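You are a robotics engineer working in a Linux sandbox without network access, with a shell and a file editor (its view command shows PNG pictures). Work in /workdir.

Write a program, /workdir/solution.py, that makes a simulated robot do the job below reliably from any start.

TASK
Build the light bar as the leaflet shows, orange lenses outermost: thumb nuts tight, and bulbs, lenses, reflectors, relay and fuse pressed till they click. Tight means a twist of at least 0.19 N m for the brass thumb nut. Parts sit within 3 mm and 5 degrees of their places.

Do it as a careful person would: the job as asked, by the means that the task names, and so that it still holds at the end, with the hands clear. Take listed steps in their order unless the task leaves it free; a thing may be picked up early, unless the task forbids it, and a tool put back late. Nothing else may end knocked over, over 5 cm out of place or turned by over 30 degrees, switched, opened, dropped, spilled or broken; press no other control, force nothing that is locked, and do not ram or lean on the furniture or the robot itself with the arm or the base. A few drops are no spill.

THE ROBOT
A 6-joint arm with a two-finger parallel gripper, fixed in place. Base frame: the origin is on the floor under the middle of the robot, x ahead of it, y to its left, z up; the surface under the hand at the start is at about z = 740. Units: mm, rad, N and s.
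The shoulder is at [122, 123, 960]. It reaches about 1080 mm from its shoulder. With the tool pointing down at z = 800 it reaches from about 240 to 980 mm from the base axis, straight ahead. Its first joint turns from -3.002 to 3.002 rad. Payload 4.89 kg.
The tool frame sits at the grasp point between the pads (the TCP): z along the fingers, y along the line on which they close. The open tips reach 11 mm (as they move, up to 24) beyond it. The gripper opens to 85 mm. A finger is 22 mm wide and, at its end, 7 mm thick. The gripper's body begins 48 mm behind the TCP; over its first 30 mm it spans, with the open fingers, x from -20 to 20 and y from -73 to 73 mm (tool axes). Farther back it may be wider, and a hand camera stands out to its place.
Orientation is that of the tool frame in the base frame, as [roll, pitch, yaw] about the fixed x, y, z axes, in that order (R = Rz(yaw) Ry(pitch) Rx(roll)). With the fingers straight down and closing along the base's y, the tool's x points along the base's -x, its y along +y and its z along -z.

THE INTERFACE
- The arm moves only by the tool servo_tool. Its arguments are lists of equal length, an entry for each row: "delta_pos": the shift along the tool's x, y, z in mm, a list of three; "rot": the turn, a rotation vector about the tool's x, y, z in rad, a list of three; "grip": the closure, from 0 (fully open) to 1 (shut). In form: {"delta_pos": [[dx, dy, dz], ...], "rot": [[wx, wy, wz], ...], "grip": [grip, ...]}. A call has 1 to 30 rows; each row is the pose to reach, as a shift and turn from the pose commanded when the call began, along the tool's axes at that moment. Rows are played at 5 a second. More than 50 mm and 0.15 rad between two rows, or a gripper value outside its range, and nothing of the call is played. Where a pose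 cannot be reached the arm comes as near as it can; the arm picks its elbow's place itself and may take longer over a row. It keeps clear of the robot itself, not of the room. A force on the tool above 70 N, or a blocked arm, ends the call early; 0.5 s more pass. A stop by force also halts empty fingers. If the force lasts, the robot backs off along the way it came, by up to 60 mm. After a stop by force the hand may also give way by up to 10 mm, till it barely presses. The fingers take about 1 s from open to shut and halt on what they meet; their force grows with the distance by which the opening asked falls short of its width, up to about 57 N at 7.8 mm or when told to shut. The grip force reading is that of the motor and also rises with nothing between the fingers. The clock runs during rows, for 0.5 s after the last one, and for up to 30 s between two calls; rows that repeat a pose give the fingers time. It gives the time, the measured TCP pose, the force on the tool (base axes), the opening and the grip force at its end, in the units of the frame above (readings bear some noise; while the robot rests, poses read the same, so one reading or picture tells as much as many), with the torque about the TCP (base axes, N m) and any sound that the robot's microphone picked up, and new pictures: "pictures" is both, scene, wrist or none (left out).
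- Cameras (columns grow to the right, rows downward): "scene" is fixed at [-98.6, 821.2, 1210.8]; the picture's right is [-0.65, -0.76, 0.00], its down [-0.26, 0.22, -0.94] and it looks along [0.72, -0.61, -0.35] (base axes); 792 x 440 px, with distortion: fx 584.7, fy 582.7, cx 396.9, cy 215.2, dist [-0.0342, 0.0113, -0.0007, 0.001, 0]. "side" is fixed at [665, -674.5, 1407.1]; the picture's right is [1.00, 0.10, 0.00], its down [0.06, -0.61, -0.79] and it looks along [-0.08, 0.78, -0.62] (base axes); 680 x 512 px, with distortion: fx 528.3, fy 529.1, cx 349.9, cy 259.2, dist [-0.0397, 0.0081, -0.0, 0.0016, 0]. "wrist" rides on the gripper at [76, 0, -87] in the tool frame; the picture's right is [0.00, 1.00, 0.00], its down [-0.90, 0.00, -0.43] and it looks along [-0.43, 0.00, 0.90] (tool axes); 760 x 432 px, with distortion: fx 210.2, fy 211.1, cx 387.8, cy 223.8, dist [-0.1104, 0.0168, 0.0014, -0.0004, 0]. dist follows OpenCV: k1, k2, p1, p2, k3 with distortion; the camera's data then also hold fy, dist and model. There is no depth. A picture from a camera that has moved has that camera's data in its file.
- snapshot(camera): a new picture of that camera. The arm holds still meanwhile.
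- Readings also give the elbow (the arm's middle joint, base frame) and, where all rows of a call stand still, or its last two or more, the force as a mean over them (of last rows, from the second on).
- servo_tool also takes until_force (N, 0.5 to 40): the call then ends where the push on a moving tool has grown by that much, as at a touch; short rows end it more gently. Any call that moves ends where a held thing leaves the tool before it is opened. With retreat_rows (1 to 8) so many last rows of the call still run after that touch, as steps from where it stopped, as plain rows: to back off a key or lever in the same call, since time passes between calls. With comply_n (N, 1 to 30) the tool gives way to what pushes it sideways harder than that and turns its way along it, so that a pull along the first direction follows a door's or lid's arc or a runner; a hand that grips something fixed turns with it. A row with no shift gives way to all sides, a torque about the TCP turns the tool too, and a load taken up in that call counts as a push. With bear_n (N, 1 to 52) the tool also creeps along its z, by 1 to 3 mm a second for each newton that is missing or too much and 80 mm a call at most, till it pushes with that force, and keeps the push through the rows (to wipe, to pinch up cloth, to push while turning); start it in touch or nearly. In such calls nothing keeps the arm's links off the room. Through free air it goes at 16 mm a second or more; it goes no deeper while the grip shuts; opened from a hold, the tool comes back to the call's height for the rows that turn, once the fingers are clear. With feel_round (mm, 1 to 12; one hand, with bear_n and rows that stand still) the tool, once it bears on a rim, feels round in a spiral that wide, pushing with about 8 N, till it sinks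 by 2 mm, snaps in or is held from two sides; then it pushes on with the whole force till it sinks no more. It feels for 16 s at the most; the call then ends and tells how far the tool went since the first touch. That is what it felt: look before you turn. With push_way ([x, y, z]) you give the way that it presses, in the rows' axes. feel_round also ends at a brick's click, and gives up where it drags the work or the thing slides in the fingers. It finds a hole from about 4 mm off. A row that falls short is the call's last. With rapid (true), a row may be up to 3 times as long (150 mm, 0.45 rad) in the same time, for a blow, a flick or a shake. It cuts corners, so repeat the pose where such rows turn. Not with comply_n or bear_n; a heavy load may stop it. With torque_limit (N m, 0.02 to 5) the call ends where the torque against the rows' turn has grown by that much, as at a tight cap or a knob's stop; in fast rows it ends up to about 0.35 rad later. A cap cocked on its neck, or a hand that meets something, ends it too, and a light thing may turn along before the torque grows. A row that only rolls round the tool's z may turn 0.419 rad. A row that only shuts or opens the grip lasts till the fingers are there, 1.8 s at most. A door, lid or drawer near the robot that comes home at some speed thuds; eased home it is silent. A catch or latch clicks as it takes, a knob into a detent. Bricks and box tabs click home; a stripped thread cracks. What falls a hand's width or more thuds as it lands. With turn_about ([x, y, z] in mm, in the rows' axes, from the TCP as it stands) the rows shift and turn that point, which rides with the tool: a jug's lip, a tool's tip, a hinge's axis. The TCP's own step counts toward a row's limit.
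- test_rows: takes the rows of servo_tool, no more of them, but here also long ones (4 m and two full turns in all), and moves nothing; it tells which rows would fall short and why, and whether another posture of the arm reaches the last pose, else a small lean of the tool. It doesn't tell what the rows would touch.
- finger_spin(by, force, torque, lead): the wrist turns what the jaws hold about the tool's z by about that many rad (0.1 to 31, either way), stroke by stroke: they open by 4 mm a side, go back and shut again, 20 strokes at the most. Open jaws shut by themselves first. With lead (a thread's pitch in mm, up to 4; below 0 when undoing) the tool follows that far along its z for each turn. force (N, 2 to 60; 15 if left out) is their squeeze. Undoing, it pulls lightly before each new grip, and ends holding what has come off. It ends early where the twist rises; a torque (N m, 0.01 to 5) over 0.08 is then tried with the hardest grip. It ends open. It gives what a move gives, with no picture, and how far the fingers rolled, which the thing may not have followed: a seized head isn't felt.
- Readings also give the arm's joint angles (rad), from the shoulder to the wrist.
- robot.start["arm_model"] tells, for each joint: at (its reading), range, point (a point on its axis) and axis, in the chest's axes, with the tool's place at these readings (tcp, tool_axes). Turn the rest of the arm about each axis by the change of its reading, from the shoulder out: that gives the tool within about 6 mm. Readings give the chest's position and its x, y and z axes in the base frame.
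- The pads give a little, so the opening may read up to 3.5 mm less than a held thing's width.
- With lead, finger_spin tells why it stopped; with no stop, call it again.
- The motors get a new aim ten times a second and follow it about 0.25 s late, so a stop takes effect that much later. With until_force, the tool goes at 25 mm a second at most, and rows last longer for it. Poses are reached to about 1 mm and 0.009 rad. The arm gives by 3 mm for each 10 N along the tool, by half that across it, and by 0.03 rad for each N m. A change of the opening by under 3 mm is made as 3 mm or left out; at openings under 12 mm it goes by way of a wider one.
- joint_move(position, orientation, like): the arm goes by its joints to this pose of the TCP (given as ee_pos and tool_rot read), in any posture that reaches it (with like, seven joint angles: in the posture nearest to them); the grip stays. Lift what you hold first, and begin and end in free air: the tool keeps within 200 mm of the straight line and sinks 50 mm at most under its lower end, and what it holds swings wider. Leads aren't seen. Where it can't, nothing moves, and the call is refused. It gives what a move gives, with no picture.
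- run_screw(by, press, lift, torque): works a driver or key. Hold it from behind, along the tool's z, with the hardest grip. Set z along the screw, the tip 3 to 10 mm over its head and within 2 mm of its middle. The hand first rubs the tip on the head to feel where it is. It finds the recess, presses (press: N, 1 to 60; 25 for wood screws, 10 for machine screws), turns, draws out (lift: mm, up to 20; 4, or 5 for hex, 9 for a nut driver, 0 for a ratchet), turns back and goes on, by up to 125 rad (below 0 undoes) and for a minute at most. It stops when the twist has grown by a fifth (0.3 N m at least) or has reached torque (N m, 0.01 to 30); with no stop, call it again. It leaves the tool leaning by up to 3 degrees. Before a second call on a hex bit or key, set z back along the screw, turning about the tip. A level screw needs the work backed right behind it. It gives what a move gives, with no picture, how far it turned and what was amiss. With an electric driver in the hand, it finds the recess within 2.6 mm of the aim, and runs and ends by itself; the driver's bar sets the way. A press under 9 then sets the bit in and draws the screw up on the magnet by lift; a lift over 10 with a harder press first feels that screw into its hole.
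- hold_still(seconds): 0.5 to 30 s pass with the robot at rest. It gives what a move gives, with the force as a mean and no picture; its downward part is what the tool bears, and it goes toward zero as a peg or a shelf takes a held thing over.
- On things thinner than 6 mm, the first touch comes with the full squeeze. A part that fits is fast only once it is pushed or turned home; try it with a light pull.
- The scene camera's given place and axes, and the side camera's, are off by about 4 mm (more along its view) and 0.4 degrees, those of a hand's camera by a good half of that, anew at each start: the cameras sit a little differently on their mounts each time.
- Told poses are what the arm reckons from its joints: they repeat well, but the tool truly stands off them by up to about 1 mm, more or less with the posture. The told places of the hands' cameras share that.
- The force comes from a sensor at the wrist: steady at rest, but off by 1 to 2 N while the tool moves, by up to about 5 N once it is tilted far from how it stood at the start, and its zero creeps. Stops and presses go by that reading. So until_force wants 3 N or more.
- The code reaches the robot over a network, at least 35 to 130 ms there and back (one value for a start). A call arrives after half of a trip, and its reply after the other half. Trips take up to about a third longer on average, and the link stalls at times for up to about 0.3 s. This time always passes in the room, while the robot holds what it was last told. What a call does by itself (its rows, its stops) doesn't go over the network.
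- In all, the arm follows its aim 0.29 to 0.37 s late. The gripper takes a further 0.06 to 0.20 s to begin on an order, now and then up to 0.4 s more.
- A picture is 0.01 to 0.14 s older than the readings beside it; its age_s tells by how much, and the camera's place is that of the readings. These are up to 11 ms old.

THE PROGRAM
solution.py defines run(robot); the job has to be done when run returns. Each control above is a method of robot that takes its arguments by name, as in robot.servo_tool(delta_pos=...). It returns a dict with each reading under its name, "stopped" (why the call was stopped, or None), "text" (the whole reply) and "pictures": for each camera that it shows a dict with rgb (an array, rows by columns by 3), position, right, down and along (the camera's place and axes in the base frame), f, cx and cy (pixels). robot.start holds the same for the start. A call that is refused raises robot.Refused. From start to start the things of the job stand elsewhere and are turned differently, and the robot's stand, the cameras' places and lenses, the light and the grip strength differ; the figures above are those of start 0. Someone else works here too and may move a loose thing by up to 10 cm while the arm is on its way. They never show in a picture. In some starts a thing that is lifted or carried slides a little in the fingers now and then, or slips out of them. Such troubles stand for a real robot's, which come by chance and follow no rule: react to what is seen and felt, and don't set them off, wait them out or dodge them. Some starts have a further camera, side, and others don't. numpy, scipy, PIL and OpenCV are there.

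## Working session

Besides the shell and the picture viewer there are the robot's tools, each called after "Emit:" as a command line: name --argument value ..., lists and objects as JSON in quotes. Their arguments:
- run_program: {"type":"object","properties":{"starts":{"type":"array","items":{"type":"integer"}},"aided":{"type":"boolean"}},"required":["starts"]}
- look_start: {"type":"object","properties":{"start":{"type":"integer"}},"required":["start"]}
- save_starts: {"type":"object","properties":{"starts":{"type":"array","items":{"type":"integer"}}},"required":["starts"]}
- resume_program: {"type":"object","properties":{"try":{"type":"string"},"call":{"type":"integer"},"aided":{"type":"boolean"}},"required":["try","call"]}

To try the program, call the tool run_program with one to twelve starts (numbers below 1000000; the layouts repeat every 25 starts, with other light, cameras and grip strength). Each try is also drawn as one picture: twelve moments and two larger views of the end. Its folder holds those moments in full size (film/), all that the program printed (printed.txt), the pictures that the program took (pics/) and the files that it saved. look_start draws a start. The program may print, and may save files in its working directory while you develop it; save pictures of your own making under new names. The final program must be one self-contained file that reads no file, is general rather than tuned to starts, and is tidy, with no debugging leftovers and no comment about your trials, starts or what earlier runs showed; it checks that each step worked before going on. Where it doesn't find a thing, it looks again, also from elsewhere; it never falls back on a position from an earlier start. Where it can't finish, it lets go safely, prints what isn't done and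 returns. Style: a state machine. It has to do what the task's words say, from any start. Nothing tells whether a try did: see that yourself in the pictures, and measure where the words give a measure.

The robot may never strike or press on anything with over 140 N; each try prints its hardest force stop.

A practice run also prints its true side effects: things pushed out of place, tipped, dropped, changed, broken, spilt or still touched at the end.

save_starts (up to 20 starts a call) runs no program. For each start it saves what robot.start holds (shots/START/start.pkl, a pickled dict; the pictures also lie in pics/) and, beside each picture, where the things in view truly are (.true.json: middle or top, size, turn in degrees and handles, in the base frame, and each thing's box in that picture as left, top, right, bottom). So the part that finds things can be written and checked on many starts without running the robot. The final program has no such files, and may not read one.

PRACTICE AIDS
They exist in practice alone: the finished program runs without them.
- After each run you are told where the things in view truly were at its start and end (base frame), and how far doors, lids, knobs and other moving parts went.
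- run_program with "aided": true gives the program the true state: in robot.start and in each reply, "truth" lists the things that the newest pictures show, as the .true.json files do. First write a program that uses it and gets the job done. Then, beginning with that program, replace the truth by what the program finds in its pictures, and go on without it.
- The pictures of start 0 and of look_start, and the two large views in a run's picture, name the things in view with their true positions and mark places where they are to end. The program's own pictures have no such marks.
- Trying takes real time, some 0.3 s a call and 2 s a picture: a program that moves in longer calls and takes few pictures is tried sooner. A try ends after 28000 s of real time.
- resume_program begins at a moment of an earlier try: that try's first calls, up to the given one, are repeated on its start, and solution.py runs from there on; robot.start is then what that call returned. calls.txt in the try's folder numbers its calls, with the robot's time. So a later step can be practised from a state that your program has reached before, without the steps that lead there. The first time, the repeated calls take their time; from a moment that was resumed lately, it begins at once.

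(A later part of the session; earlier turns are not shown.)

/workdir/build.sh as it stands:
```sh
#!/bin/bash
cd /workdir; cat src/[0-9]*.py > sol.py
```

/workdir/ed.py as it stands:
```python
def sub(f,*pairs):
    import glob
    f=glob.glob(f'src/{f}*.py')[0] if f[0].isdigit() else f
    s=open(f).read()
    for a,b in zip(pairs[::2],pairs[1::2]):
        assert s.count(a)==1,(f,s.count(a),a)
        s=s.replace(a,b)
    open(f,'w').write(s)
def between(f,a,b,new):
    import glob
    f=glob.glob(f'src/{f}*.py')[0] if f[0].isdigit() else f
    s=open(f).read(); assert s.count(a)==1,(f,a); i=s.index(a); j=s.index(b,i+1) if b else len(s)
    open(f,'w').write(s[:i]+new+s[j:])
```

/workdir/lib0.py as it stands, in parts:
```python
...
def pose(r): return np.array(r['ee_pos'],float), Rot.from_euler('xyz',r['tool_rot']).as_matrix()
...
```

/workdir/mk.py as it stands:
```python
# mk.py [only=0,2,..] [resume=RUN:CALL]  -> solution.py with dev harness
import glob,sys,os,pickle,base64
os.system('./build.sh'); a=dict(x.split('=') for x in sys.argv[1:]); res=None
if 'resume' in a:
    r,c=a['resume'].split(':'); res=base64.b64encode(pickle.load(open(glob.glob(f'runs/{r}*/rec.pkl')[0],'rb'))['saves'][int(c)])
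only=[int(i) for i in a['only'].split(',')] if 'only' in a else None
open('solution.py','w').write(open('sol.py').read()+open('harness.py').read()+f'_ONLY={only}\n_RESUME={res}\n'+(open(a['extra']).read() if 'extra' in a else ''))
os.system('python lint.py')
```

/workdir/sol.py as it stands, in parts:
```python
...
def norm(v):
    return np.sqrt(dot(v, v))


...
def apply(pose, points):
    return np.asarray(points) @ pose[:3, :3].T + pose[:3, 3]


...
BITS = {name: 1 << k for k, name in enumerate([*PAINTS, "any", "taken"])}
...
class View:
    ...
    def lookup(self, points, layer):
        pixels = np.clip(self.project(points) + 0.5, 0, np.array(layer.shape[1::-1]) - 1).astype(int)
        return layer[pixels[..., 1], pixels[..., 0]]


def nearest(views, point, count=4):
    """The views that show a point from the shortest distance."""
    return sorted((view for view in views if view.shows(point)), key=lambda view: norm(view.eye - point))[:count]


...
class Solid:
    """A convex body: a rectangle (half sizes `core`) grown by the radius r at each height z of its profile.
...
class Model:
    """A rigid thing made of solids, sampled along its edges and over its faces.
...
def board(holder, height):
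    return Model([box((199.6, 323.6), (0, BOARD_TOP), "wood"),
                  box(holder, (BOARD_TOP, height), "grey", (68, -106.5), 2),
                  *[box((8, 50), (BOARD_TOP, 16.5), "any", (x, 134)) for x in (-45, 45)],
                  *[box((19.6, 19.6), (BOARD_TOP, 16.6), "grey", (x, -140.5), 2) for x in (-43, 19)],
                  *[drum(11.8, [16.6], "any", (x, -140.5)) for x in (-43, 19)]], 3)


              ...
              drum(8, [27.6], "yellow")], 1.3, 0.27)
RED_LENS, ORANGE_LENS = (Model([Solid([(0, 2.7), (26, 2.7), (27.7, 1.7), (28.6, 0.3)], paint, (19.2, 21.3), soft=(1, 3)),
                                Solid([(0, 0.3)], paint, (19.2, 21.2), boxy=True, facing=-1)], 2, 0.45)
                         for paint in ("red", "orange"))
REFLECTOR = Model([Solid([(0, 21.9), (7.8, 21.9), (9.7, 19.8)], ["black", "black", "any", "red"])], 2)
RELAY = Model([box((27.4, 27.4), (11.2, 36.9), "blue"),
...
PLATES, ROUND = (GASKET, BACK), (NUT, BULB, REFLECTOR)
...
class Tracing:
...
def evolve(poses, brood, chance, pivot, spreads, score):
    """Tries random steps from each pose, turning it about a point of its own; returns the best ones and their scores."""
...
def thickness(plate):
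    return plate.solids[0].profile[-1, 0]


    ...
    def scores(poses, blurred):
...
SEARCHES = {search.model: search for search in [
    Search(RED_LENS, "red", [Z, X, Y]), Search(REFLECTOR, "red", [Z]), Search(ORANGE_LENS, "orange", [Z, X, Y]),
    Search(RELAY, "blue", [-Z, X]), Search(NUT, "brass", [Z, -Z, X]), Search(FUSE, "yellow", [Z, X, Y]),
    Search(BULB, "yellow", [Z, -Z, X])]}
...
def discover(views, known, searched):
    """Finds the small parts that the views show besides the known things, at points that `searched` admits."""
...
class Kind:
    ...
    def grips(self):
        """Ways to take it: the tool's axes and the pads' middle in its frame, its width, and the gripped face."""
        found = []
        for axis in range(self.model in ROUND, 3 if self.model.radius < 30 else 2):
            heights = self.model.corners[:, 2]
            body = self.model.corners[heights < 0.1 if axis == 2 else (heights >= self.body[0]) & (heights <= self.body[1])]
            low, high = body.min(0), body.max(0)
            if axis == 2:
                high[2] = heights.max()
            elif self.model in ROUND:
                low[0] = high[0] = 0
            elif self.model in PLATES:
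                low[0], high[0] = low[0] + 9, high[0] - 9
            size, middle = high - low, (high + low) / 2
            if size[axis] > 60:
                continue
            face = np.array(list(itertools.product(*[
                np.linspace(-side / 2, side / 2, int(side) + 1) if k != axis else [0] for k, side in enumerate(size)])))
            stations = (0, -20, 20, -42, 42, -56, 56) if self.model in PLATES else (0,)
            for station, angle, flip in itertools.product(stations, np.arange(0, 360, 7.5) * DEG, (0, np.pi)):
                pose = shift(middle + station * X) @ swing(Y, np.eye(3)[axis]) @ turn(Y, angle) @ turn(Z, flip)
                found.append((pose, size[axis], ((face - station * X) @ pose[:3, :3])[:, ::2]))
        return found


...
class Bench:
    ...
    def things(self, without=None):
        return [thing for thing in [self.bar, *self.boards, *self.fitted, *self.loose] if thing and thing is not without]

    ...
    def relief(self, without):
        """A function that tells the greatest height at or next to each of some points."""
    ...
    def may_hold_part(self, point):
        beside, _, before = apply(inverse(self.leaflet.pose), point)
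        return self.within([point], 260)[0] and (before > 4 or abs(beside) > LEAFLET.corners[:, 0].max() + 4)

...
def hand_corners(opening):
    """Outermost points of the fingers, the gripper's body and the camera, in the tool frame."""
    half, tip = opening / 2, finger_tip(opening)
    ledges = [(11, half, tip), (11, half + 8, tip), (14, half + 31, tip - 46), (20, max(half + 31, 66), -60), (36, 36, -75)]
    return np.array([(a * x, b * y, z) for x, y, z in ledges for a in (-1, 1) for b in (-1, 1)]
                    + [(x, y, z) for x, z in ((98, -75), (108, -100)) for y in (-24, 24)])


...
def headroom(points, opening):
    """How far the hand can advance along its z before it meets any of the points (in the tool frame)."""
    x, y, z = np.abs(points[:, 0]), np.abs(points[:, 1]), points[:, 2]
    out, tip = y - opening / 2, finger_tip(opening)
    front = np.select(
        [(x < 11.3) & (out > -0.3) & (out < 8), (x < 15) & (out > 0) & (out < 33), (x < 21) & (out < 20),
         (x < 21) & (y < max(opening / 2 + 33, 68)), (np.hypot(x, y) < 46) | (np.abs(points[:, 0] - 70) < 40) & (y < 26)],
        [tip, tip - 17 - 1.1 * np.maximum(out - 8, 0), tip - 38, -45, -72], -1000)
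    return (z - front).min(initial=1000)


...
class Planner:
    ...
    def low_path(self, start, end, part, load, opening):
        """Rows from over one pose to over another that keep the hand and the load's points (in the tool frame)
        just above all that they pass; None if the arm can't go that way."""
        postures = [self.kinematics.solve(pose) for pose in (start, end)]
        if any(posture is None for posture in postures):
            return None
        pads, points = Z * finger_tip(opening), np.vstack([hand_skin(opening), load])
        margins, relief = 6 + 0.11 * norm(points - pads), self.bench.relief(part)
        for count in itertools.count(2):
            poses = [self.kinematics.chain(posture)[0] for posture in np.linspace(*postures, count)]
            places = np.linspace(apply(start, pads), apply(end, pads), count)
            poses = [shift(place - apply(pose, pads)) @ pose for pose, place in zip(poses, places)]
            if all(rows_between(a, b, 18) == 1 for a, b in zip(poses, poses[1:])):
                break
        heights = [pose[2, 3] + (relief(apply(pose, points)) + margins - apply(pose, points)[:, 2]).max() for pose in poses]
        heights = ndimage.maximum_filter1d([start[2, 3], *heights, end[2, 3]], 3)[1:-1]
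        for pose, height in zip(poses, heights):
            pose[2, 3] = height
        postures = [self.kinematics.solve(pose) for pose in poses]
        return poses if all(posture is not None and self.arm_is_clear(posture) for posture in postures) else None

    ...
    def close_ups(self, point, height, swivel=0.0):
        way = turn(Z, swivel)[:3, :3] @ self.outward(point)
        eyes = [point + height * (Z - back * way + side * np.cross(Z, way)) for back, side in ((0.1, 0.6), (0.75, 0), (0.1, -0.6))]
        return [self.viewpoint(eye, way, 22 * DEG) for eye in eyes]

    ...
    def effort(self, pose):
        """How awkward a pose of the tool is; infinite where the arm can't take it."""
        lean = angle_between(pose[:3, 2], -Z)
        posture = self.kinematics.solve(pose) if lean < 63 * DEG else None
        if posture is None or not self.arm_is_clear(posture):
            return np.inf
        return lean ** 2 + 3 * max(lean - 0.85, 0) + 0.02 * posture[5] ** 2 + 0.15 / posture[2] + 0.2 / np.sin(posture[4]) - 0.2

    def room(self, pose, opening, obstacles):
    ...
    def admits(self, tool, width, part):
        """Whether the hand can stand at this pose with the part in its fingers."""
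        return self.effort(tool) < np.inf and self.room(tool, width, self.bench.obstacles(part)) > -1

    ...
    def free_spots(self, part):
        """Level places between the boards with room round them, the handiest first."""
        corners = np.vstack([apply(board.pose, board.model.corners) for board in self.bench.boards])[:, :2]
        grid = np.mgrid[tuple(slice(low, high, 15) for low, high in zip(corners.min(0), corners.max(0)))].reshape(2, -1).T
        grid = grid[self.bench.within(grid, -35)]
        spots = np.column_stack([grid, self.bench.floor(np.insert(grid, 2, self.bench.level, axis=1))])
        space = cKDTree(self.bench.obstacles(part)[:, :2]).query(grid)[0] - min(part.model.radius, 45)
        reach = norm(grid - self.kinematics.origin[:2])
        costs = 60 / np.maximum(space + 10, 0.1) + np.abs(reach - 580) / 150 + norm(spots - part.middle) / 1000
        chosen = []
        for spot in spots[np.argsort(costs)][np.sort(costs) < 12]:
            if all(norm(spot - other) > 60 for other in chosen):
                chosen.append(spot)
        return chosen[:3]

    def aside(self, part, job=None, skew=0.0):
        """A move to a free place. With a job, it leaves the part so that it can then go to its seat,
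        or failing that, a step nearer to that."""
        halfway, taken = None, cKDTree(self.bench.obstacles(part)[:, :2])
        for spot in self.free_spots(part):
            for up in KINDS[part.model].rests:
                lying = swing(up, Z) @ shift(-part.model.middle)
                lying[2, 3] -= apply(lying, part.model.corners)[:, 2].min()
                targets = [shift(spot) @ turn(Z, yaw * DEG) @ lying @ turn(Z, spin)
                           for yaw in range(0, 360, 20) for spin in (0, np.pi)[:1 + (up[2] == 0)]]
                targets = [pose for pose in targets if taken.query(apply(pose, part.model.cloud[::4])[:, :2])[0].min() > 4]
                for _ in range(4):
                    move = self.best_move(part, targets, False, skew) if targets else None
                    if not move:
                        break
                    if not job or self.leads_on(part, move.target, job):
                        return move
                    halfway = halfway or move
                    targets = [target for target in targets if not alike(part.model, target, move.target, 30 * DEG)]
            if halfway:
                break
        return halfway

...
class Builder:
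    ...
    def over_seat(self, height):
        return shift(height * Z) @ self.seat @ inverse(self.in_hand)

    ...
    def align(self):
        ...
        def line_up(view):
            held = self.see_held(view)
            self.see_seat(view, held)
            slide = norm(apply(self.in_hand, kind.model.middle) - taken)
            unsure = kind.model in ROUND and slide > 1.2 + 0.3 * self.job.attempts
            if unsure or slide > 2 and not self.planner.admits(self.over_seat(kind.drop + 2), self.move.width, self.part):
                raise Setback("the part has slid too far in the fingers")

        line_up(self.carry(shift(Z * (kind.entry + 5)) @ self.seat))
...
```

```bash
cd /workdir && cat src/50_find.py src/60_scene.py
```

```text
# ---------------------------------------------------------------- finding small coloured things

class Search:
    """What is needed to tell a small part by its colour and to guess how it lies. `ups` are the
    directions of its frame that point up where it lies flat."""

    def __init__(self, model, paint, ups):
        self.model, self.bit = model, BITS[paint]
        own = model.skin[model.paints == self.bit]
        self.heart, self.size = Z * np.percentile(own[:, 2], [25, 75]).mean(), np.ptp(own, axis=0)
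        painted = np.flatnonzero(model.paints != BITS["any"])
        self.chosen = np.random.default_rng(0).permutation(painted)[:130]
        self.patch = model.patch * len(painted) / len(self.chosen)
        self.rests = [np.array([turn(Z, yaw * DEG) @ swing(up, Z) @ shift(-self.heart)
                                for yaw in range(0, 360 if up[2] == 0 else 1 if model in ROUND else 180, 15)])
                      for up in ups]

    def cover(self, poses, layers):
        """For each pose, the area in mm2 that would have the right colour less that which wouldn't."""
        turns = poses[:, :3, :3].transpose(0, 2, 1)
        points = self.model.skin[self.chosen] @ turns + poses[:, None, :3, 3]
        normals, paints, total = self.model.normals[self.chosen] @ turns, self.model.paints[self.chosen], 0
        for view, layer in layers.items():
            bits = view.lookup(points, layer)
            worth = np.select([bits & paints > 0, bits & BITS["any"] > 0, bits == BITS["taken"]], [1, 0.5, 0], -1)
            facing = np.maximum(normals @ unit(view.eye - points[0, 0]), 0)
            total = total + worth * facing @ np.where(paints == self.bit, 1, 0.5)
        return total * self.patch / len(layers)

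    def shows_colour(self, thing, layers):
        seen = [(view, *skin_seen(thing, view)) for view in layers]
        bits = np.concatenate([view.lookup(points[paints == self.bit], layers[view]) for view, points, paints in seen])
        return np.count_nonzero(bits & self.bit) > 0.3 * len(bits)

    def climb(self, poses, layers, freedom, count):
        """Betters the poses' cover by random steps, and returns the best few that differ, with their cover."""
        chance, covers = np.random.default_rng(1), self.cover(poses, layers)
        for kept, spread in ((8, 4), (8, 3), (6, 2), (4, 1.5), (3, 0.8)):
            poses = poses[np.argsort(-covers)[:kept * count]]
            poses, covers = evolve(poses, 40 * count // len(poses), chance, self.heart, spread * np.array(freedom),
                                   lambda tries: self.cover(tries, layers))
        distinct = []
        for k in np.argsort(-covers):
            if not any(alike(self.model, poses[k], pose, 25 * DEG) and abs(pose[2, 3] - poses[k, 2, 3]) < 4
                       for _, pose in distinct):
                distinct.append((covers[k], poses[k]))
        return distinct[:count]

    def flat_guesses(self, point, ray, layers):
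        for rests in self.rests:
            heights = TABLE_Z + np.array([0, BOARD_TOP, BAR_TOP]) - apply(rests[0], self.model.corners)[:, 2].min()
            poses = np.vstack([shift(point + ray * (height - point[2]) / ray[2]) @ rests for height in heights])
            yield from self.climb(poses, layers, [1, 1, 0, 0, 0, 0.03], 2)

    def tumbled_guesses(self, point, ray, layers):
        turns = [frame(rotation) @ shift(-self.heart) for rotation in Rotation.random(100, 0).as_matrix()]
        return self.climb(shift(point) @ np.vstack([turns, *self.rests]), layers, [1, 1, 1, 0.04, 0.04, 0.04], 4)

    def mixups(self, pose):
        """The poses that the coloured body could be mistaken for."""
        found = [pose]
        for swap in Rotation.create_group("O").as_matrix():
            other = pose @ about(self.heart, frame(swap))
            same_shape = np.all(np.abs(np.abs(swap @ self.size) - self.size) < 9)
            if same_shape and not any(alike(self.model, other, earlier, 0.1) for earlier in found):
                found.append(other)
        return found[1:]


SEARCHES = {search.model: search for search in [
    Search(RED_LENS, "red", [Z, X, Y]), Search(REFLECTOR, "red", [Z]), Search(ORANGE_LENS, "orange", [Z, X, Y]),
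    Search(RELAY, "blue", [-Z, X]), Search(NUT, "brass", [Z, -Z, X]), Search(FUSE, "yellow", [Z, X, Y]),
    Search(BULB, "yellow", [Z, -Z, X])]}
BLOBS = [BITS["red"], BITS["orange"], BITS["blue"], BITS["brass"] | BITS["yellow"]]


def alike(model, pose, other, limit):
    """Whether two poses are turned the same way, given that each part looks the same after half a turn."""
    return angle_between(pose[:3, 2], other[:3, 2]) < limit and (
        model in ROUND or abs(pose[:3, 0] @ other[:3, 0]) > np.cos(limit))


def identify(point, ray, searches, layers, others, hint=None):
    """The part that best explains the colour seen along a ray through a point, if any does."""
    views, results = list(layers), [(0, Thing(None, None), None)]
    others = [other for other in others if norm(other.middle - point) < other.model.radius + 50]

    def attempt(search, pose):
        thing = Thing(search.model, pose)
        worth = merit(thing, views, others, (5, 3, 2)) * max(search.cover(thing.pose[None], layers)[0], 0) ** 0.3
        if thing.model in (RED_LENS, ORANGE_LENS) and thing.pose[2, 2] < 0.5:
            worth *= 0.75
        if thing.cloud[:, 2].min() > TABLE_Z - 4 and search.shows_colour(thing, layers):
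            results.append((worth, thing, search))
            results.sort(key=lambda result: -result[0])

    if hint is not None:
        attempt(searches[0], hint)
    for guess in (Search.flat_guesses, Search.tumbled_guesses, Search.flat_guesses):
        guesses = [(cover, search, pose) for search in searches for cover, pose in guess(search, point, ray, layers)]
        most = max(cover for cover, _, _ in guesses)
        for cover, search, pose in guesses:
            if cover > max(0.5 * most, 25):
                attempt(search, pose)
        _, thing, search = results[0]
        for pose in search.mixups(thing.pose) if thing.likeness > 0.3 else ():
            attempt(search, pose)
        _, thing, search = results[0]
        if thing.likeness > GOOD or most < 25 or (search is None and guess is Search.tumbled_guesses):
            break
        if search:
            point, ray = apply(thing.pose, search.heart), Z
    return results[0][1] if results[0][1].likeness > FAIR else None


def blot(layers, thing):
    """Marks what a known thing hides, or shows of its own colour, as taken."""
    for view, layer in layers.items():
        mask = np.zeros(layer.shape, np.uint8)
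        if thing.model in SEARCHES:
            groups = [thing.model.corners]
        else:
            groups = [point + 3 * np.vstack([X, Y, -X, -Y]) for point in thing.model.skin[thing.model.paints == BITS["brass"]]]
        for group in groups:
            if apply(inverse(view.camera) @ thing.pose, group[0])[2] > 10:
                cv2.fillConvexPoly(mask, cv2.convexHull(np.int32(view.project(apply(thing.pose, group)) + 0.5)), 1)
        layer[cv2.dilate(mask, np.ones((5, 5))) > 0] = BITS["taken"]


def open_layers(views, known):
    """The paints that each view shows, with the known things blotted out."""
    layers = {view: view.paints.copy() for view in views}
    for thing in known:
        blot(layers, thing)
    return layers


def blob_rays(view, layer, bits):
    """The rays through the middle of each patch of a colour, with its glare and holes filled in."""
    mask = layer & bits > 0
    mask = ndimage.binary_dilation(ndimage.binary_erosion(mask), iterations=8, mask=mask | (layer & BITS["any"] > 0))
    depth = cv2.distanceTransform(np.uint8(ndimage.binary_fill_holes(mask)), cv2.DIST_L2, 3)
    labels = ndimage.label(depth > 1.3)[0]
    for k, (rows, columns) in enumerate(ndimage.find_objects(labels), 1):
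        inner = depth[rows, columns] * (labels[rows, columns] == k)
        yield view.ray(np.argwhere(inner > 0.9 * inner.max()).mean(0)[::-1] + (columns.start, rows.start))


def discover(views, known, searched):
    """Finds the small parts that the views show besides the known things, at points that `searched` admits."""
    layers, found = open_layers(views, known), []
    for bits in BLOBS:
        tried = []
        for view in views:
            for ray in blob_rays(view, layers[view], bits):
                line = view.eye + np.outer((TABLE_Z + np.arange(4, 50, 2) - view.eye[2]) / min(ray[2], -0.1), ray)
                near = {other: layers[other] for other in nearest(views, line[6])} if searched(line[6]) else {}
                if view not in near or len(near) < 2:
                    continue
                votes = np.mean([other.lookup(line, layer) & (bits | BITS["any"]) > 0 for other, layer in near.items()], 0)
                point = line[votes == votes.max()][:12].mean(0)
                if votes.max() < 0.5 or any(norm(point - place) < 6 for place in tried):
                    continue
                tried.append(point)
                thing = identify(point, ray, [search for search in SEARCHES.values() if search.bit & bits], near, known + found)
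                if thing and all(norm(thing.middle - other.middle) > 12 for other in known + found):
                    found.append(thing)
                    blot(layers, thing)
    return found


def recognise(thing, views, others):
    """The thing as new views show it at about its known place, or None if it isn't there.
    A poor match may turn out to be another part of like colour."""
    if thing.model in PLATES:
        return confirm_plate(thing.model, thing.pose, views, others)
    search, layers = SEARCHES[thing.model], open_layers(views, others)
    heart = apply(thing.pose, search.heart)
    seen = identify(heart, Z, [search], layers, others, thing.pose)
    if seen and seen.likeness < GOOD:
        bits = next(bits for bits in BLOBS if bits & search.bit)
        rivals = [other for other in SEARCHES.values() if other.bit & bits and other is not search]
        return identify(heart, Z, [search, *rivals], layers, others, seen.pose) if rivals else seen
    return seen


def find_in_hand(model, in_hand, skew, view):
    """A held part as the view shows it. The fingers leave it free only to slide and turn between them, unless they
    took it with a skew, some of which may be left. Of a round part, only a shift across the view can be told."""
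    pads, expected = apply(view.tool, Z * (finger_tip(view.opening) - 6)), view.tool @ in_hand
    across, play = view.tool[:3, 1], 0.003 + abs(skew) / 2
    side = unit(np.cross(across, pads - view.eye))
    sight = np.cross(side, across)
    deep, swivel = (0.1, 0.004) if model in ROUND else (0.5, 0.03)
    stiffness = leeway(0.5, 0.2 + 20 * abs(skew), deep, play, swivel, play, axes=np.column_stack([side, across, sight]))

    def fitted(change, reaches):
        thing = Thing(model, change @ expected)
        thing.likeness = likeness(thing, [view], (), stiffness, reaches)
        return thing

    changes = [about(pads, turn(Z, -share * skew)) for share in (0.3, 0.6, 1) if skew]
    if model in ROUND:
        changes += [shift(slide * side) for slide in np.arange(-10, 11, 2)]
    else:
        changes += [shift(slide * side + depth * sight) @ about(pads, turn(across, tilt / model.radius))
                    for slide, depth in ((0, 0), (4, 0), (-4, 0), (0, 5), (5, 6), (-5, 6), (0, -5)) for tilt in (0, -4, 4)]
    held = fitted(np.eye(4), (3, 2, 2))
    reaches = (3, 2) if model in ROUND else (6, 4, 2)
    slid = max((fitted(change, reaches) for change in changes), key=lambda thing: thing.likeness)
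    slid = fitted(slid.pose @ inverse(expected), (3, 2, 2))
    return slid if slid.likeness > 1.15 * held.likeness + 0.05 else held


# ---------------------------------------------------------------- what is known of the bench

class Bench:
    def __init__(self):
        self.bar, self.leaflet, self.boards, self.cloth = None, None, [], NOTHING
        self.loose, self.fitted = [], []

    @property
    def level(self):
        return self.bar.pose[2, 3] if self.bar else TABLE_Z

    def things(self, without=None):
        return [thing for thing in [self.bar, *self.boards, *self.fitted, *self.loose] if thing and thing is not without]

    def neighbours(self, thing):
        return [other for other in self.things(thing)
                if norm(other.middle - thing.middle) < other.model.radius + thing.model.radius + 40]

    def seat(self, job):
        return (job.host.part if job.host else self.bar).pose @ shift(job.spot)

    def move_bar(self, pose):
        for thing in self.fitted:
            thing.pose = pose @ inverse(self.bar.pose) @ thing.pose
        self.bar.pose = pose

    def floor(self, points):
        """The height of the table, a board or the bar's plate under each point."""
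        heights = np.full(len(points), self.level)
        for thing, top in [(board, BOARD_TOP) for board in self.boards] + [(self.bar, BAR_TOP)]:
            heights[thing.spans(points, 2)] = self.level + top
        return heights

    def obstacles(self, without=None):
        """Points on all that stands above the floor, grown sideways by as much as its place is uncertain."""
        clouds = [self.cloth, self.leaflet.cloud if self.leaflet else NOTHING]
        for thing in self.things(without):
            model, margin = thing.model, 1.2 if thing in self.loose else 0.5
            skin = apply(thing.pose, model.skin) + model.normals @ thing.pose[:3, :3].T * [margin, margin, 0]
            clouds += [skin[skin[:, 2] > self.floor(skin) + 1], apply(thing.pose, model.points)]
        return np.vstack(clouds)

    def relief(self, without):
        """A function that tells the greatest height at or next to each of some points."""
        obstacles, low, heights = self.obstacles(without), self.bar.middle[:2] - 1000, np.zeros((500, 500))

        def cells(points):
            return tuple(np.clip((points[:, :2] - low) / 4, 0, 499).astype(int).T)

        np.maximum.at(heights, cells(obstacles), obstacles[:, 2])
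        heights = ndimage.maximum_filter(heights, 5)
        return lambda points: np.maximum(heights[cells(points)], self.floor(points))

    def within(self, points, margin):
        """Which points lie between or on the boards, or no farther out than the margin."""
        outline = cv2.convexHull(np.float32([apply(board.pose, board.model.corners)[:, :2] for board in self.boards]).reshape(-1, 2))
        return np.array([cv2.pointPolygonTest(outline, point[:2].tolist(), True) > -margin for point in points])

    def may_hold_part(self, point):
        beside, _, before = apply(inverse(self.leaflet.pose), point)
        return self.within([point], 260)[0] and (before > 4 or abs(beside) > LEAFLET.corners[:, 0].max() + 4)

    def support(self, point):
        """The height of the floor under a point, or of the plates that are fitted there."""
        plates = [thing for thing in self.fitted if thing.model in PLATES and thing.spans(point)]
        return self.floor(point[None])[0] + sum(thickness(plate.model) for plate in plates)

    def buries(self, thing):
        return all(thing.middle[2] < self.support(thing.middle + 6 * way) for way in (X, Y, -X, -Y))

    def settle(self, thing):
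        """Levels a thing that seems to lie all but flat on the floor, the more readily if it has nothing to lean on."""
        up = max([*np.eye(3), *-np.eye(3)], key=lambda axis: thing.pose[2, :3] @ axis)
        if thing.model in ROUND and up[2] == 0:
            up = unit(thing.pose[2, :3] * [1, 1, 0])
        level = about(thing.middle, swing(thing.pose[:3, :3] @ up, Z)) @ thing.pose
        cloud = apply(level, thing.model.cloud)
        gap = cloud[:, 2].min() - self.floor(thing.middle[None])[0]
        alone = cKDTree(self.obstacles(thing)).query(cloud)[0].min() > 2
        slack = 3.0 if alone else 1.2
        if angle_between(thing.pose[:3, :3] @ up, Z) < slack / thing.model.radius and abs(gap) < slack:
            thing.pose = shift(-0.7 * gap * Z) @ level

    def drop(self, thing):
        """Takes it that a thing has fallen straight down."""
        thing.pose = shift(Z * (self.support(thing.middle) - thing.cloud[:, 2].min())) @ thing.pose

    def shows_in_place(self, thing, views):
        """Whether the views show the thing where it is taken to be."""
        seen = Thing(thing.model, thing.pose)
        seen.likeness = likeness(seen, views, self.neighbours(thing), leeway(1, 1, 0.3, 0.01, 0.01, 0.02))
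        near = norm(seen.middle - thing.middle) < 2.8 and alike(thing.model, seen.pose, thing.pose, 5 * DEG)
        return near and seen.likeness > 0.3

    def review(self, views, centre, radius):
        """Brings the loose things round a point up to date from new views."""
        for thing in sorted(self.loose, key=lambda thing: -norm(thing.middle - centre)):
            near = nearest(views, thing.middle)
            if norm(thing.middle - centre) < radius + thing.model.radius and len(near) > 1:
                others = self.neighbours(thing)
                seen = recognise(thing, near, others)
                if seen and not self.buries(seen):
                    thing.model, thing.pose, thing.likeness = seen.model, seen.pose, seen.likeness
                    self.settle(thing)
                elif norm(thing.middle - centre) < 1 or sum(visible(thing.middle[None], view, others) for view in near) > 1:
                    self.loose.remove(thing)
        for thing in discover(views, self.things(), lambda point: norm(point - centre) < radius + 80 and self.may_hold_part(point)):
            if self.may_hold_part(thing.middle) and not self.buries(thing):
                self.settle(thing)
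                self.loose.append(thing)

    def add_plate(self, model, guesses, views):
        """Adds the plate that fits best near any of the guessed poses, and tells whether there is a new one."""
        found = []
        for pose in guesses:
            plate = confirm_plate(model, pose, nearest(views, pose[:3, 3], 5), ())
            if plate and all(norm(plate.middle - other.middle) > 20 for other in self.things() if other.model is model):
                found.append(plate)
        self.loose += sorted(found, key=lambda plate: -plate.likeness)[:1]
        return bool(found)

    def find_plate_near(self, model, point, views):
        near = nearest(views, point)
        return len(near) > 1 and self.add_plate(model, rummage(model, point, near, self.things()), views)

    def find_plates(self, model, count, views):
        """Looks for gaskets or lamp backs till that many are known: lying flat at any likely height, or else tilted."""
        zone, hints = np.vstack([apply(board.pose, 1.7 * board.model.corners) for board in self.boards]), []

        def missing():
            return sum(thing.model is model for thing in self.loose) < count

        for height in (16.5, BOARD_TOP, 0) if model is GASKET else (BOARD_TOP, 0, 16.5):
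            while missing():
                known = [thing for thing in self.things() if thing.model in PLATES]
                bottom = self.level + height
                guesses = sweep(model, shift(Z * bottom), bottom + thickness(model), views, zone, known, 3, 3)
                if not self.add_plate(model, guesses, views):
                    hints += guesses
                    break
        for hint in hints:
            if missing():
                self.find_plate_near(model, hint[:3, 3], views)

    def refit_boards(self, views):
        """Finds which board is which, and which way round it lies."""
        for k, board in enumerate(self.boards):
            board.pose[2, 3], near = self.level, nearest(views, board.middle, 6)
            choices = [Thing(model, board.pose @ turn(Z, yaw)) for model in BOARDS for yaw in (0, np.pi)]
            self.boards[k] = max(choices, key=lambda choice: likeness(choice, near, self.loose, SLIDING, (7, 5, 3, 2)))

    def find_cloth(self, views):
        low, high = self.bar.middle - (750, 750, 15), self.bar.middle + (750, 750, 90)
        grid = np.mgrid[tuple(slice(a, b, 9) for a, b in zip(low, high))].reshape(3, -1).T
        green, shown = np.zeros((2, len(grid)))
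        for view in views:
            inside = view.shows(grid)
            shown += inside
            green += inside & (view.lookup(grid, cv2.dilate(view.paints & BITS["green"], np.ones((7, 7)))) > 0)
        self.cloth = grid[(green > 1) & (green > 0.85 * shown)]
```

```bash
cd /workdir && cat src/45_sweep.py; sed -n 50,62p src/20_view.py; sed -n 120,130p src/40_fit.py
```

```text
# ---------------------------------------------------------------- finding large flat things

def edge_layers(rgb, painted):
    """A picture's edges, as the cosine and sine of twice their normal's angle, and where it has a paint."""
    dx, dy = (cv2.Sobel(np.log(rgb + 20), -1, *order) for order in ((0, 1), (1, 0)))
    xx, xy, yy = dot(dx, dx), dot(dx, dy), dot(dy, dy)
    return np.float32(np.stack([(xx - yy) / (xx + yy + 0.2), 2 * xy / (xx + yy + 0.2), painted], axis=-1))


def plan_view(views, points, paint, known):
    """The edge layers of a level grid of points. Nearer views count more; known things are left out."""
    total, weights = np.zeros(points.shape), np.full(points.shape[:2], 1e-3)
    for view in views:
        shown = ndimage.binary_erosion(view.shows(points), iterations=2, border_value=1)
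        layers = edge_layers(view.sample(view.project(points)), view.lookup(points, view.paints) & paint > 0)
        weight = shown * (300 / norm(points - view.eye)) ** 6
        total += layers * weight[..., None]
        weights += weight
    for thing in known:
        total[thing.spans(points, 4)] = 0
    return cv2.GaussianBlur(np.float32(total / weights[..., None]), (0, 0), 0.7)


def stencil(model, stance, level, cell, paint):
    """What plan_view would show of the model's edges at that level and of its paint, about the origin."""
    half = int(norm(apply(stance, model.corners)[:, :2]).max() / cell) + 2
    points, ways = apply(stance, model.points), model.ways @ stance[:3, :3].T
    shown = (np.abs(points[:, 2] - level) < 2) & (np.abs(ways[:, 2]) < 0.01)
    angles, shares = 2 * heading(ways[shown].T), model.lengths[shown] / model.lengths[shown].sum()
    skin = apply(stance, model.skin[(model.paints == paint) & (model.normals @ stance[2, :3] > 0.3)])
    layers = np.zeros((2 * half + 1, 2 * half + 1, 3), np.float32)
    for k, (places, values) in enumerate([(points[shown], -np.cos(angles) * shares),
                                          (points[shown], -np.sin(angles) * shares), (skin, 0.3 / len(skin))]):
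        np.add.at(layers[..., k], tuple(np.round(places[:, :2] / cell).astype(int).T + half), values)
    return layers


def sweep(model, stance, level, views, zone, known, cell, count):
    """The likeliest poses of a model anywhere within a zone's points and turned any way about the upright.
    `stance` lifts it to its height, and `level` is the height of the edges to go by."""
    paint = np.bincount(model.paints).argmax()
    low, high = zone[:, :2].min(0) - model.radius, zone[:, :2].max(0) + model.radius
    grid = np.mgrid[low[0]:high[0]:cell, low[1]:high[1]:cell].transpose(1, 2, 0)
    plan = plan_view(views, np.insert(grid, 2, level, axis=-1), paint, known)
    best, yaws = np.zeros(grid.shape[:2]), np.zeros(grid.shape[:2])
    for yaw in np.arange(0, 2 * np.pi, 2.5 * cell / model.radius):
        shape = stencil(model, turn(Z, yaw) @ stance, level, cell, paint)
        score = np.pad(cv2.matchTemplate(plan, shape, cv2.TM_CCORR), len(shape) // 2)
        yaws[score > best] = yaw
        best = np.maximum(best, score)
    peaks = np.argwhere((best == ndimage.maximum_filter(best, 9)) & (best > 0.25))
    peaks = sorted(map(tuple, peaks), key=lambda peak: -best[peak])[:count]
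    return [shift(*grid[peak], 0) @ turn(Z, yaws[peak]) @ stance for peak in peaks]


def locate(model, stance, level, views, zone, known):
    """The best match for a thing that stands on the table, either way round; None where nothing looks like it."""
    found = []
    for pose, yaw in itertools.product(sweep(model, stance, level, views, zone, known, 5, 3), (0, np.pi)):
        thing = Thing(model, about(pose[:3, 3], turn(Z, yaw)) @ pose)
        near = sorted(views, key=lambda view: norm(view.eye - pose[:3, 3]))[:6]
        thing.likeness = likeness(thing, near, (), SLIDING, (7, 5, 3, 2))
        found.append(thing)
    return max(found, key=lambda thing: thing.likeness, default=None)


def thickness(plate):
    return plate.solids[0].profile[-1, 0]


def rummage(model, point, views, known):
    """The likeliest poses of a plate that lies anyhow near a point, found by random steps toward blurred edges."""
    chance, paint = np.random.default_rng(0), np.bincount(model.paints).argmax()
    rim = np.flatnonzero((model.points[:, 2] == thickness(model)) & (model.solids[0].within(model.points, 0) < 0.5))[::5]
    inner = np.array([(x, y, thickness(model)) for x in (-66, -52, 0, 52, 66) for y in (-18, 18)])
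    samples = np.vstack([model.points[rim], model.points[rim] + model.ways[rim], inner])
    sharp = {view: edge_layers(view.rgb, view.paints & paint > 0) for view in views}
    for (view, layers), thing in itertools.product(sharp.items(), known):
        for pixel in view.project(apply(thing.pose, thing.model.points[Tracing(thing, view, ()).index])):
            cv2.circle(layers, np.int32(pixel + 0.5), 3, (0, 0, 0), -1)

    def scores(poses, blurred):
        points, total = samples @ poses[:, :3, :3].transpose(0, 2, 1) + poses[:, None, :3, 3], 0
        for view, layers in blurred.items():
            pixels, ahead, painted = np.split(view.project(points), [len(rim), 2 * len(rim)], axis=1)
            edges, angles = view.sample(pixels, layers), 2 * heading((ahead - pixels).T).T
            total += (edges[..., 0] * np.cos(angles) - edges[..., 1] * np.sin(angles)).clip(0, 1).mean(1)
            total += 0.3 * view.sample(painted, layers)[..., 2].mean(1)
        return total * (points[..., 2].min(1) > TABLE_Z)

    poses = np.array([shift(*point[:2] + chance.uniform(-70, 70, 2), TABLE_Z + chance.uniform(0, 35))
                      @ turn(chance.normal(0, 0.15, 3)) @ turn(Z, chance.uniform(0, np.pi)) for _ in range(6000)])
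    merits = None
    for blur, kept in ((12, 300), (10, 200), (8, 120), (6, 80), (5, 50), (4, 30), (3, 20), (2, 12), (1.5, 8)):
        blurred = {view: cv2.GaussianBlur(layers, (0, 0), blur) * np.float32([0.6 * blur, 0.6 * blur, 1])
                   for view, layers in sharp.items()}
        merits = scores(poses, blurred) if merits is None else merits
        poses, merits = evolve(poses[np.argsort(-merits)[:kept]], 4000 // kept, chance, model.middle,
                               0.5 * blur * np.array([1, 1, 0.7, 0.016, 0.016, 0.02]), lambda tries: scores(tries, blurred))
    return poses[np.argsort(-merits)[:3]]


def confirm_plate(model, pose, views, others):
    """The plate as the views show it near a pose; None if they don't, or show the other kind of plate."""
    merits = {}
    for rival in PLATES:
        plate = Thing(rival, pose @ shift(Z * (thickness(model) - thickness(rival))))
        merits[plate] = merit(plate, views, others, (7, 5, 3, 2))
    plate = max(merits, key=merits.get)
    return plate if plate.model is model and plate.likeness > FAIR + 0.1 else None


    def eye(self):
        return self.camera[:3, 3]

    @cached_property
    def paints(self):
        """The BITS of the paints that each pixel may show; glare may show any."""
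        hue, saturation, value = cv2.split(cv2.cvtColor(self.rgb / np.float32(255 * self.mount.white), cv2.COLOR_RGB2HSV))
        hsv = cv2.merge([(hue + 30) % 360 - 30, saturation, value])
        bits = (self.rgb.min(-1) > 205) * np.uint16(BITS["any"])
        for name, shades in PAINTS.items():
            for ranges in shades:
                bits |= (cv2.inRange(hsv, ranges[::2], ranges[1::2]) > 0) * np.uint16(BITS[name])
        return bits
    thing.likeness = borne / length * share / thing.model.clearness
    return (borne - 0.12 * length) * share


def evolve(poses, brood, chance, pivot, spreads, score):
    """Tries random steps from each pose, turning it about a point of its own; returns the best ones and their scores."""
    tries = np.repeat(poses, brood, axis=0)
    steps = chance.normal(0, 1, (len(tries), 6)) * spreads
    steps[::brood] = 0
    pivots = tries[:, :3, :3] @ pivot + tries[:, :3, 3] + steps[:, :3]
    tries[:, :3, :3] = Rotation.from_rotvec(steps[:, 3:]).as_matrix() @ tries[:, :3, :3]
```

```bash
cd /workdir && cat > /tmp/e2.py <<'EOF'
from ed import *
sub('20',"""        hue, saturation, value = cv2.split(cv2.cvtColor(self.rgb / np.float32(255 * self.mount.white), cv2.COLOR_RGB2HSV))
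""","""        balanced = self.rgb / np.float32(255 * self.mount.white)
        hue, saturation, value = cv2.split(cv2.cvtColor(balanced, cv2.COLOR_RGB2HSV))
""")
between('35',"RED_LENS, ORANGE_LENS = (","REFLECTOR = ","""RED_LENS, ORANGE_LENS = (
    Model([Solid([(0, 2.7), (26, 2.7), (27.7, 1.7), (28.6, 0.3)], paint, (19.2, 21.3), soft=(1, 3)),
           Solid([(0, 0.3)], paint, (19.2, 21.2), boxy=True, facing=-1)], 2, 0.45) for paint in ("red", "orange"))
""")
sub('40','''"""Tries random steps from each pose, turning it about a point of its own; returns the best ones and their scores."""''',
'''"""Tries random steps from each pose, turning it about a point of its own; returns the best with their scores."""''')
sub('45',"""    rim = np.flatnonzero((model.points[:, 2] == thickness(model)) & (model.solids[0].within(model.points, 0) < 0.5))[::5]
""","""    on_top = model.points[:, 2] == thickness(model)
    rim = np.flatnonzero(on_top & (model.solids[0].within(model.points, 0) < 0.5))[::5]
""","""        poses, merits = evolve(poses[np.argsort(-merits)[:kept]], 4000 // kept, chance, model.middle,
                               0.5 * blur * np.array([1, 1, 0.7, 0.016, 0.016, 0.02]), lambda tries: scores(tries, blurred))
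""","""        spreads = 0.5 * blur * np.array([1, 1, 0.7, 0.016, 0.016, 0.02])
        poses, merits = evolve(poses[np.argsort(-merits)[:kept]], 4000 // kept, chance, model.middle, spreads,
                               lambda tries: scores(tries, blurred))
""")
sub('50',"""            groups = [point + 3 * np.vstack([X, Y, -X, -Y]) for point in thing.model.skin[thing.model.paints == BITS["brass"]]]
""","""            brass = thing.model.skin[thing.model.paints == BITS["brass"]]
            groups = [point + 3 * np.vstack([X, Y, -X, -Y]) for point in brass]
""","""                votes = np.mean([other.lookup(line, layer) & (bits | BITS["any"]) > 0 for other, layer in near.items()], 0)
""","""                paints = np.array([other.lookup(line, layer) for other, layer in near.items()])
                votes = np.mean(paints & (bits | BITS["any"]) > 0, axis=0)
""","""[search for search in SEARCHES.values() if search.bit & bits], near, known + found)""","""searches, near, known + found)""",
"""        tried = []
""","""        searches, tried = [search for search in SEARCHES.values() if search.bit & bits], []
""","""(-5, 6), (0, -5)) for tilt in (0, -4, 4)]""","""(-5, 6), (0, -5))
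                    for tilt in (0, -4, 4)]""")
sub('55',"""            body = self.model.corners[heights < 0.1 if axis == 2 else (heights >= self.body[0]) & (heights <= self.body[1])]
""","""            bottom, top = (0, 0.1) if axis == 2 else self.body
            body = self.model.corners[(heights >= bottom) & (heights <= top)]
""")
sub('60',"""        return [thing for thing in [self.bar, *self.boards, *self.fitted, *self.loose] if thing and thing is not without]
""","""        known = [self.bar, *self.boards, *self.fitted, *self.loose]
        return [thing for thing in known if thing and thing is not without]
""","""        outline = cv2.convexHull(np.float32([apply(board.pose, board.model.corners)[:, :2] for board in self.boards]).reshape(-1, 2))
""","""        outline = cv2.convexHull(np.float32(self.board_corners()[:, :2]))
""","""    def within(self, points, margin):
""","""    def board_corners(self, scale=1.0):
        return np.vstack([apply(board.pose, scale * board.model.corners) for board in self.boards])

    def within(self, points, margin):
""","""np.vstack([apply(board.pose, 1.7 * board.model.corners) for board in self.boards]), []""","""self.board_corners(1.7), []""",
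"""            near = nearest(views, thing.middle)
            if norm(thing.middle - centre) < radius""","""            near, distance = nearest(views, thing.middle), norm(thing.middle - centre)
            if distance < radius""","""elif norm(thing.middle - centre) < 1 or""","""elif distance < 1 or""",
"""        for thing in discover(views, self.things(), lambda point: norm(point - centre) < radius + 80 and self.may_hold_part(point)):
""","""        for thing in discover(views, self.things(),
                              lambda point: norm(point - centre) < radius + 80 and self.may_hold_part(point)):
""")
sub('65',"""(14, half + 31, tip - 46), (20, max""","""(14, half + 31, tip - 46),
              (20, max""","""68)), (np.hypot""","""68)),
         (np.hypot""","""        heights = [pose[2, 3] + (relief(apply(pose, points)) + margins - apply(pose, points)[:, 2]).max() for pose in poses]
""","""        heights = [(relief(apply(pose, points)) + margins - points @ pose[2, :3]).max() for pose in poses]
""","""side * np.cross(Z, way)) for back, side in""","""side * np.cross(Z, way))
                for back, side in""","""        return lean ** 2 + 3 * max(lean - 0.85, 0) + 0.02 * posture[5] ** 2 + 0.15 / posture[2] + 0.2 / np.sin(posture[4]) - 0.2
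""","""        strain = 0.02 * posture[5] ** 2 + 0.15 / posture[2] + 0.2 / np.sin(posture[4]) - 0.2
        return lean ** 2 + 3 * max(lean - 0.85, 0) + strain
""","""        corners = np.vstack([apply(board.pose, board.model.corners) for board in self.bench.boards])[:, :2]
        grid = np.mgrid[tuple(slice(low, high, 15) for low, high in zip(corners.min(0), corners.max(0)))].reshape(2, -1).T
""","""        corners = self.bench.board_corners()
        low, high = corners.min(0), corners.max(0)
        grid = np.mgrid[low[0]:high[0]:15, low[1]:high[1]:15].reshape(2, -1).T
""","""[pose for pose in targets if taken.query(""","""[pose for pose in targets
                           if taken.query(""")
sub('80',"""            unsure = kind.model in ROUND and slide > 1.2 + 0.3 * self.job.attempts
            if unsure or slide > 2 and not self.planner.admits(self.over_seat(kind.drop + 2), self.move.width, self.part):
""","""            unsure = kind.model in ROUND and slide > 1.2 + 0.3 * self.job.attempts
            barred = slide > 2 and not self.planner.admits(self.over_seat(kind.drop + 2), self.move.width, self.part)
            if unsure or barred:
""")
EOF
PYTHONPATH=. python /tmp/e2.py && python mk.py | tail -3
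```

```text
unknown attrs set()
unused [] [] long lines 0
```

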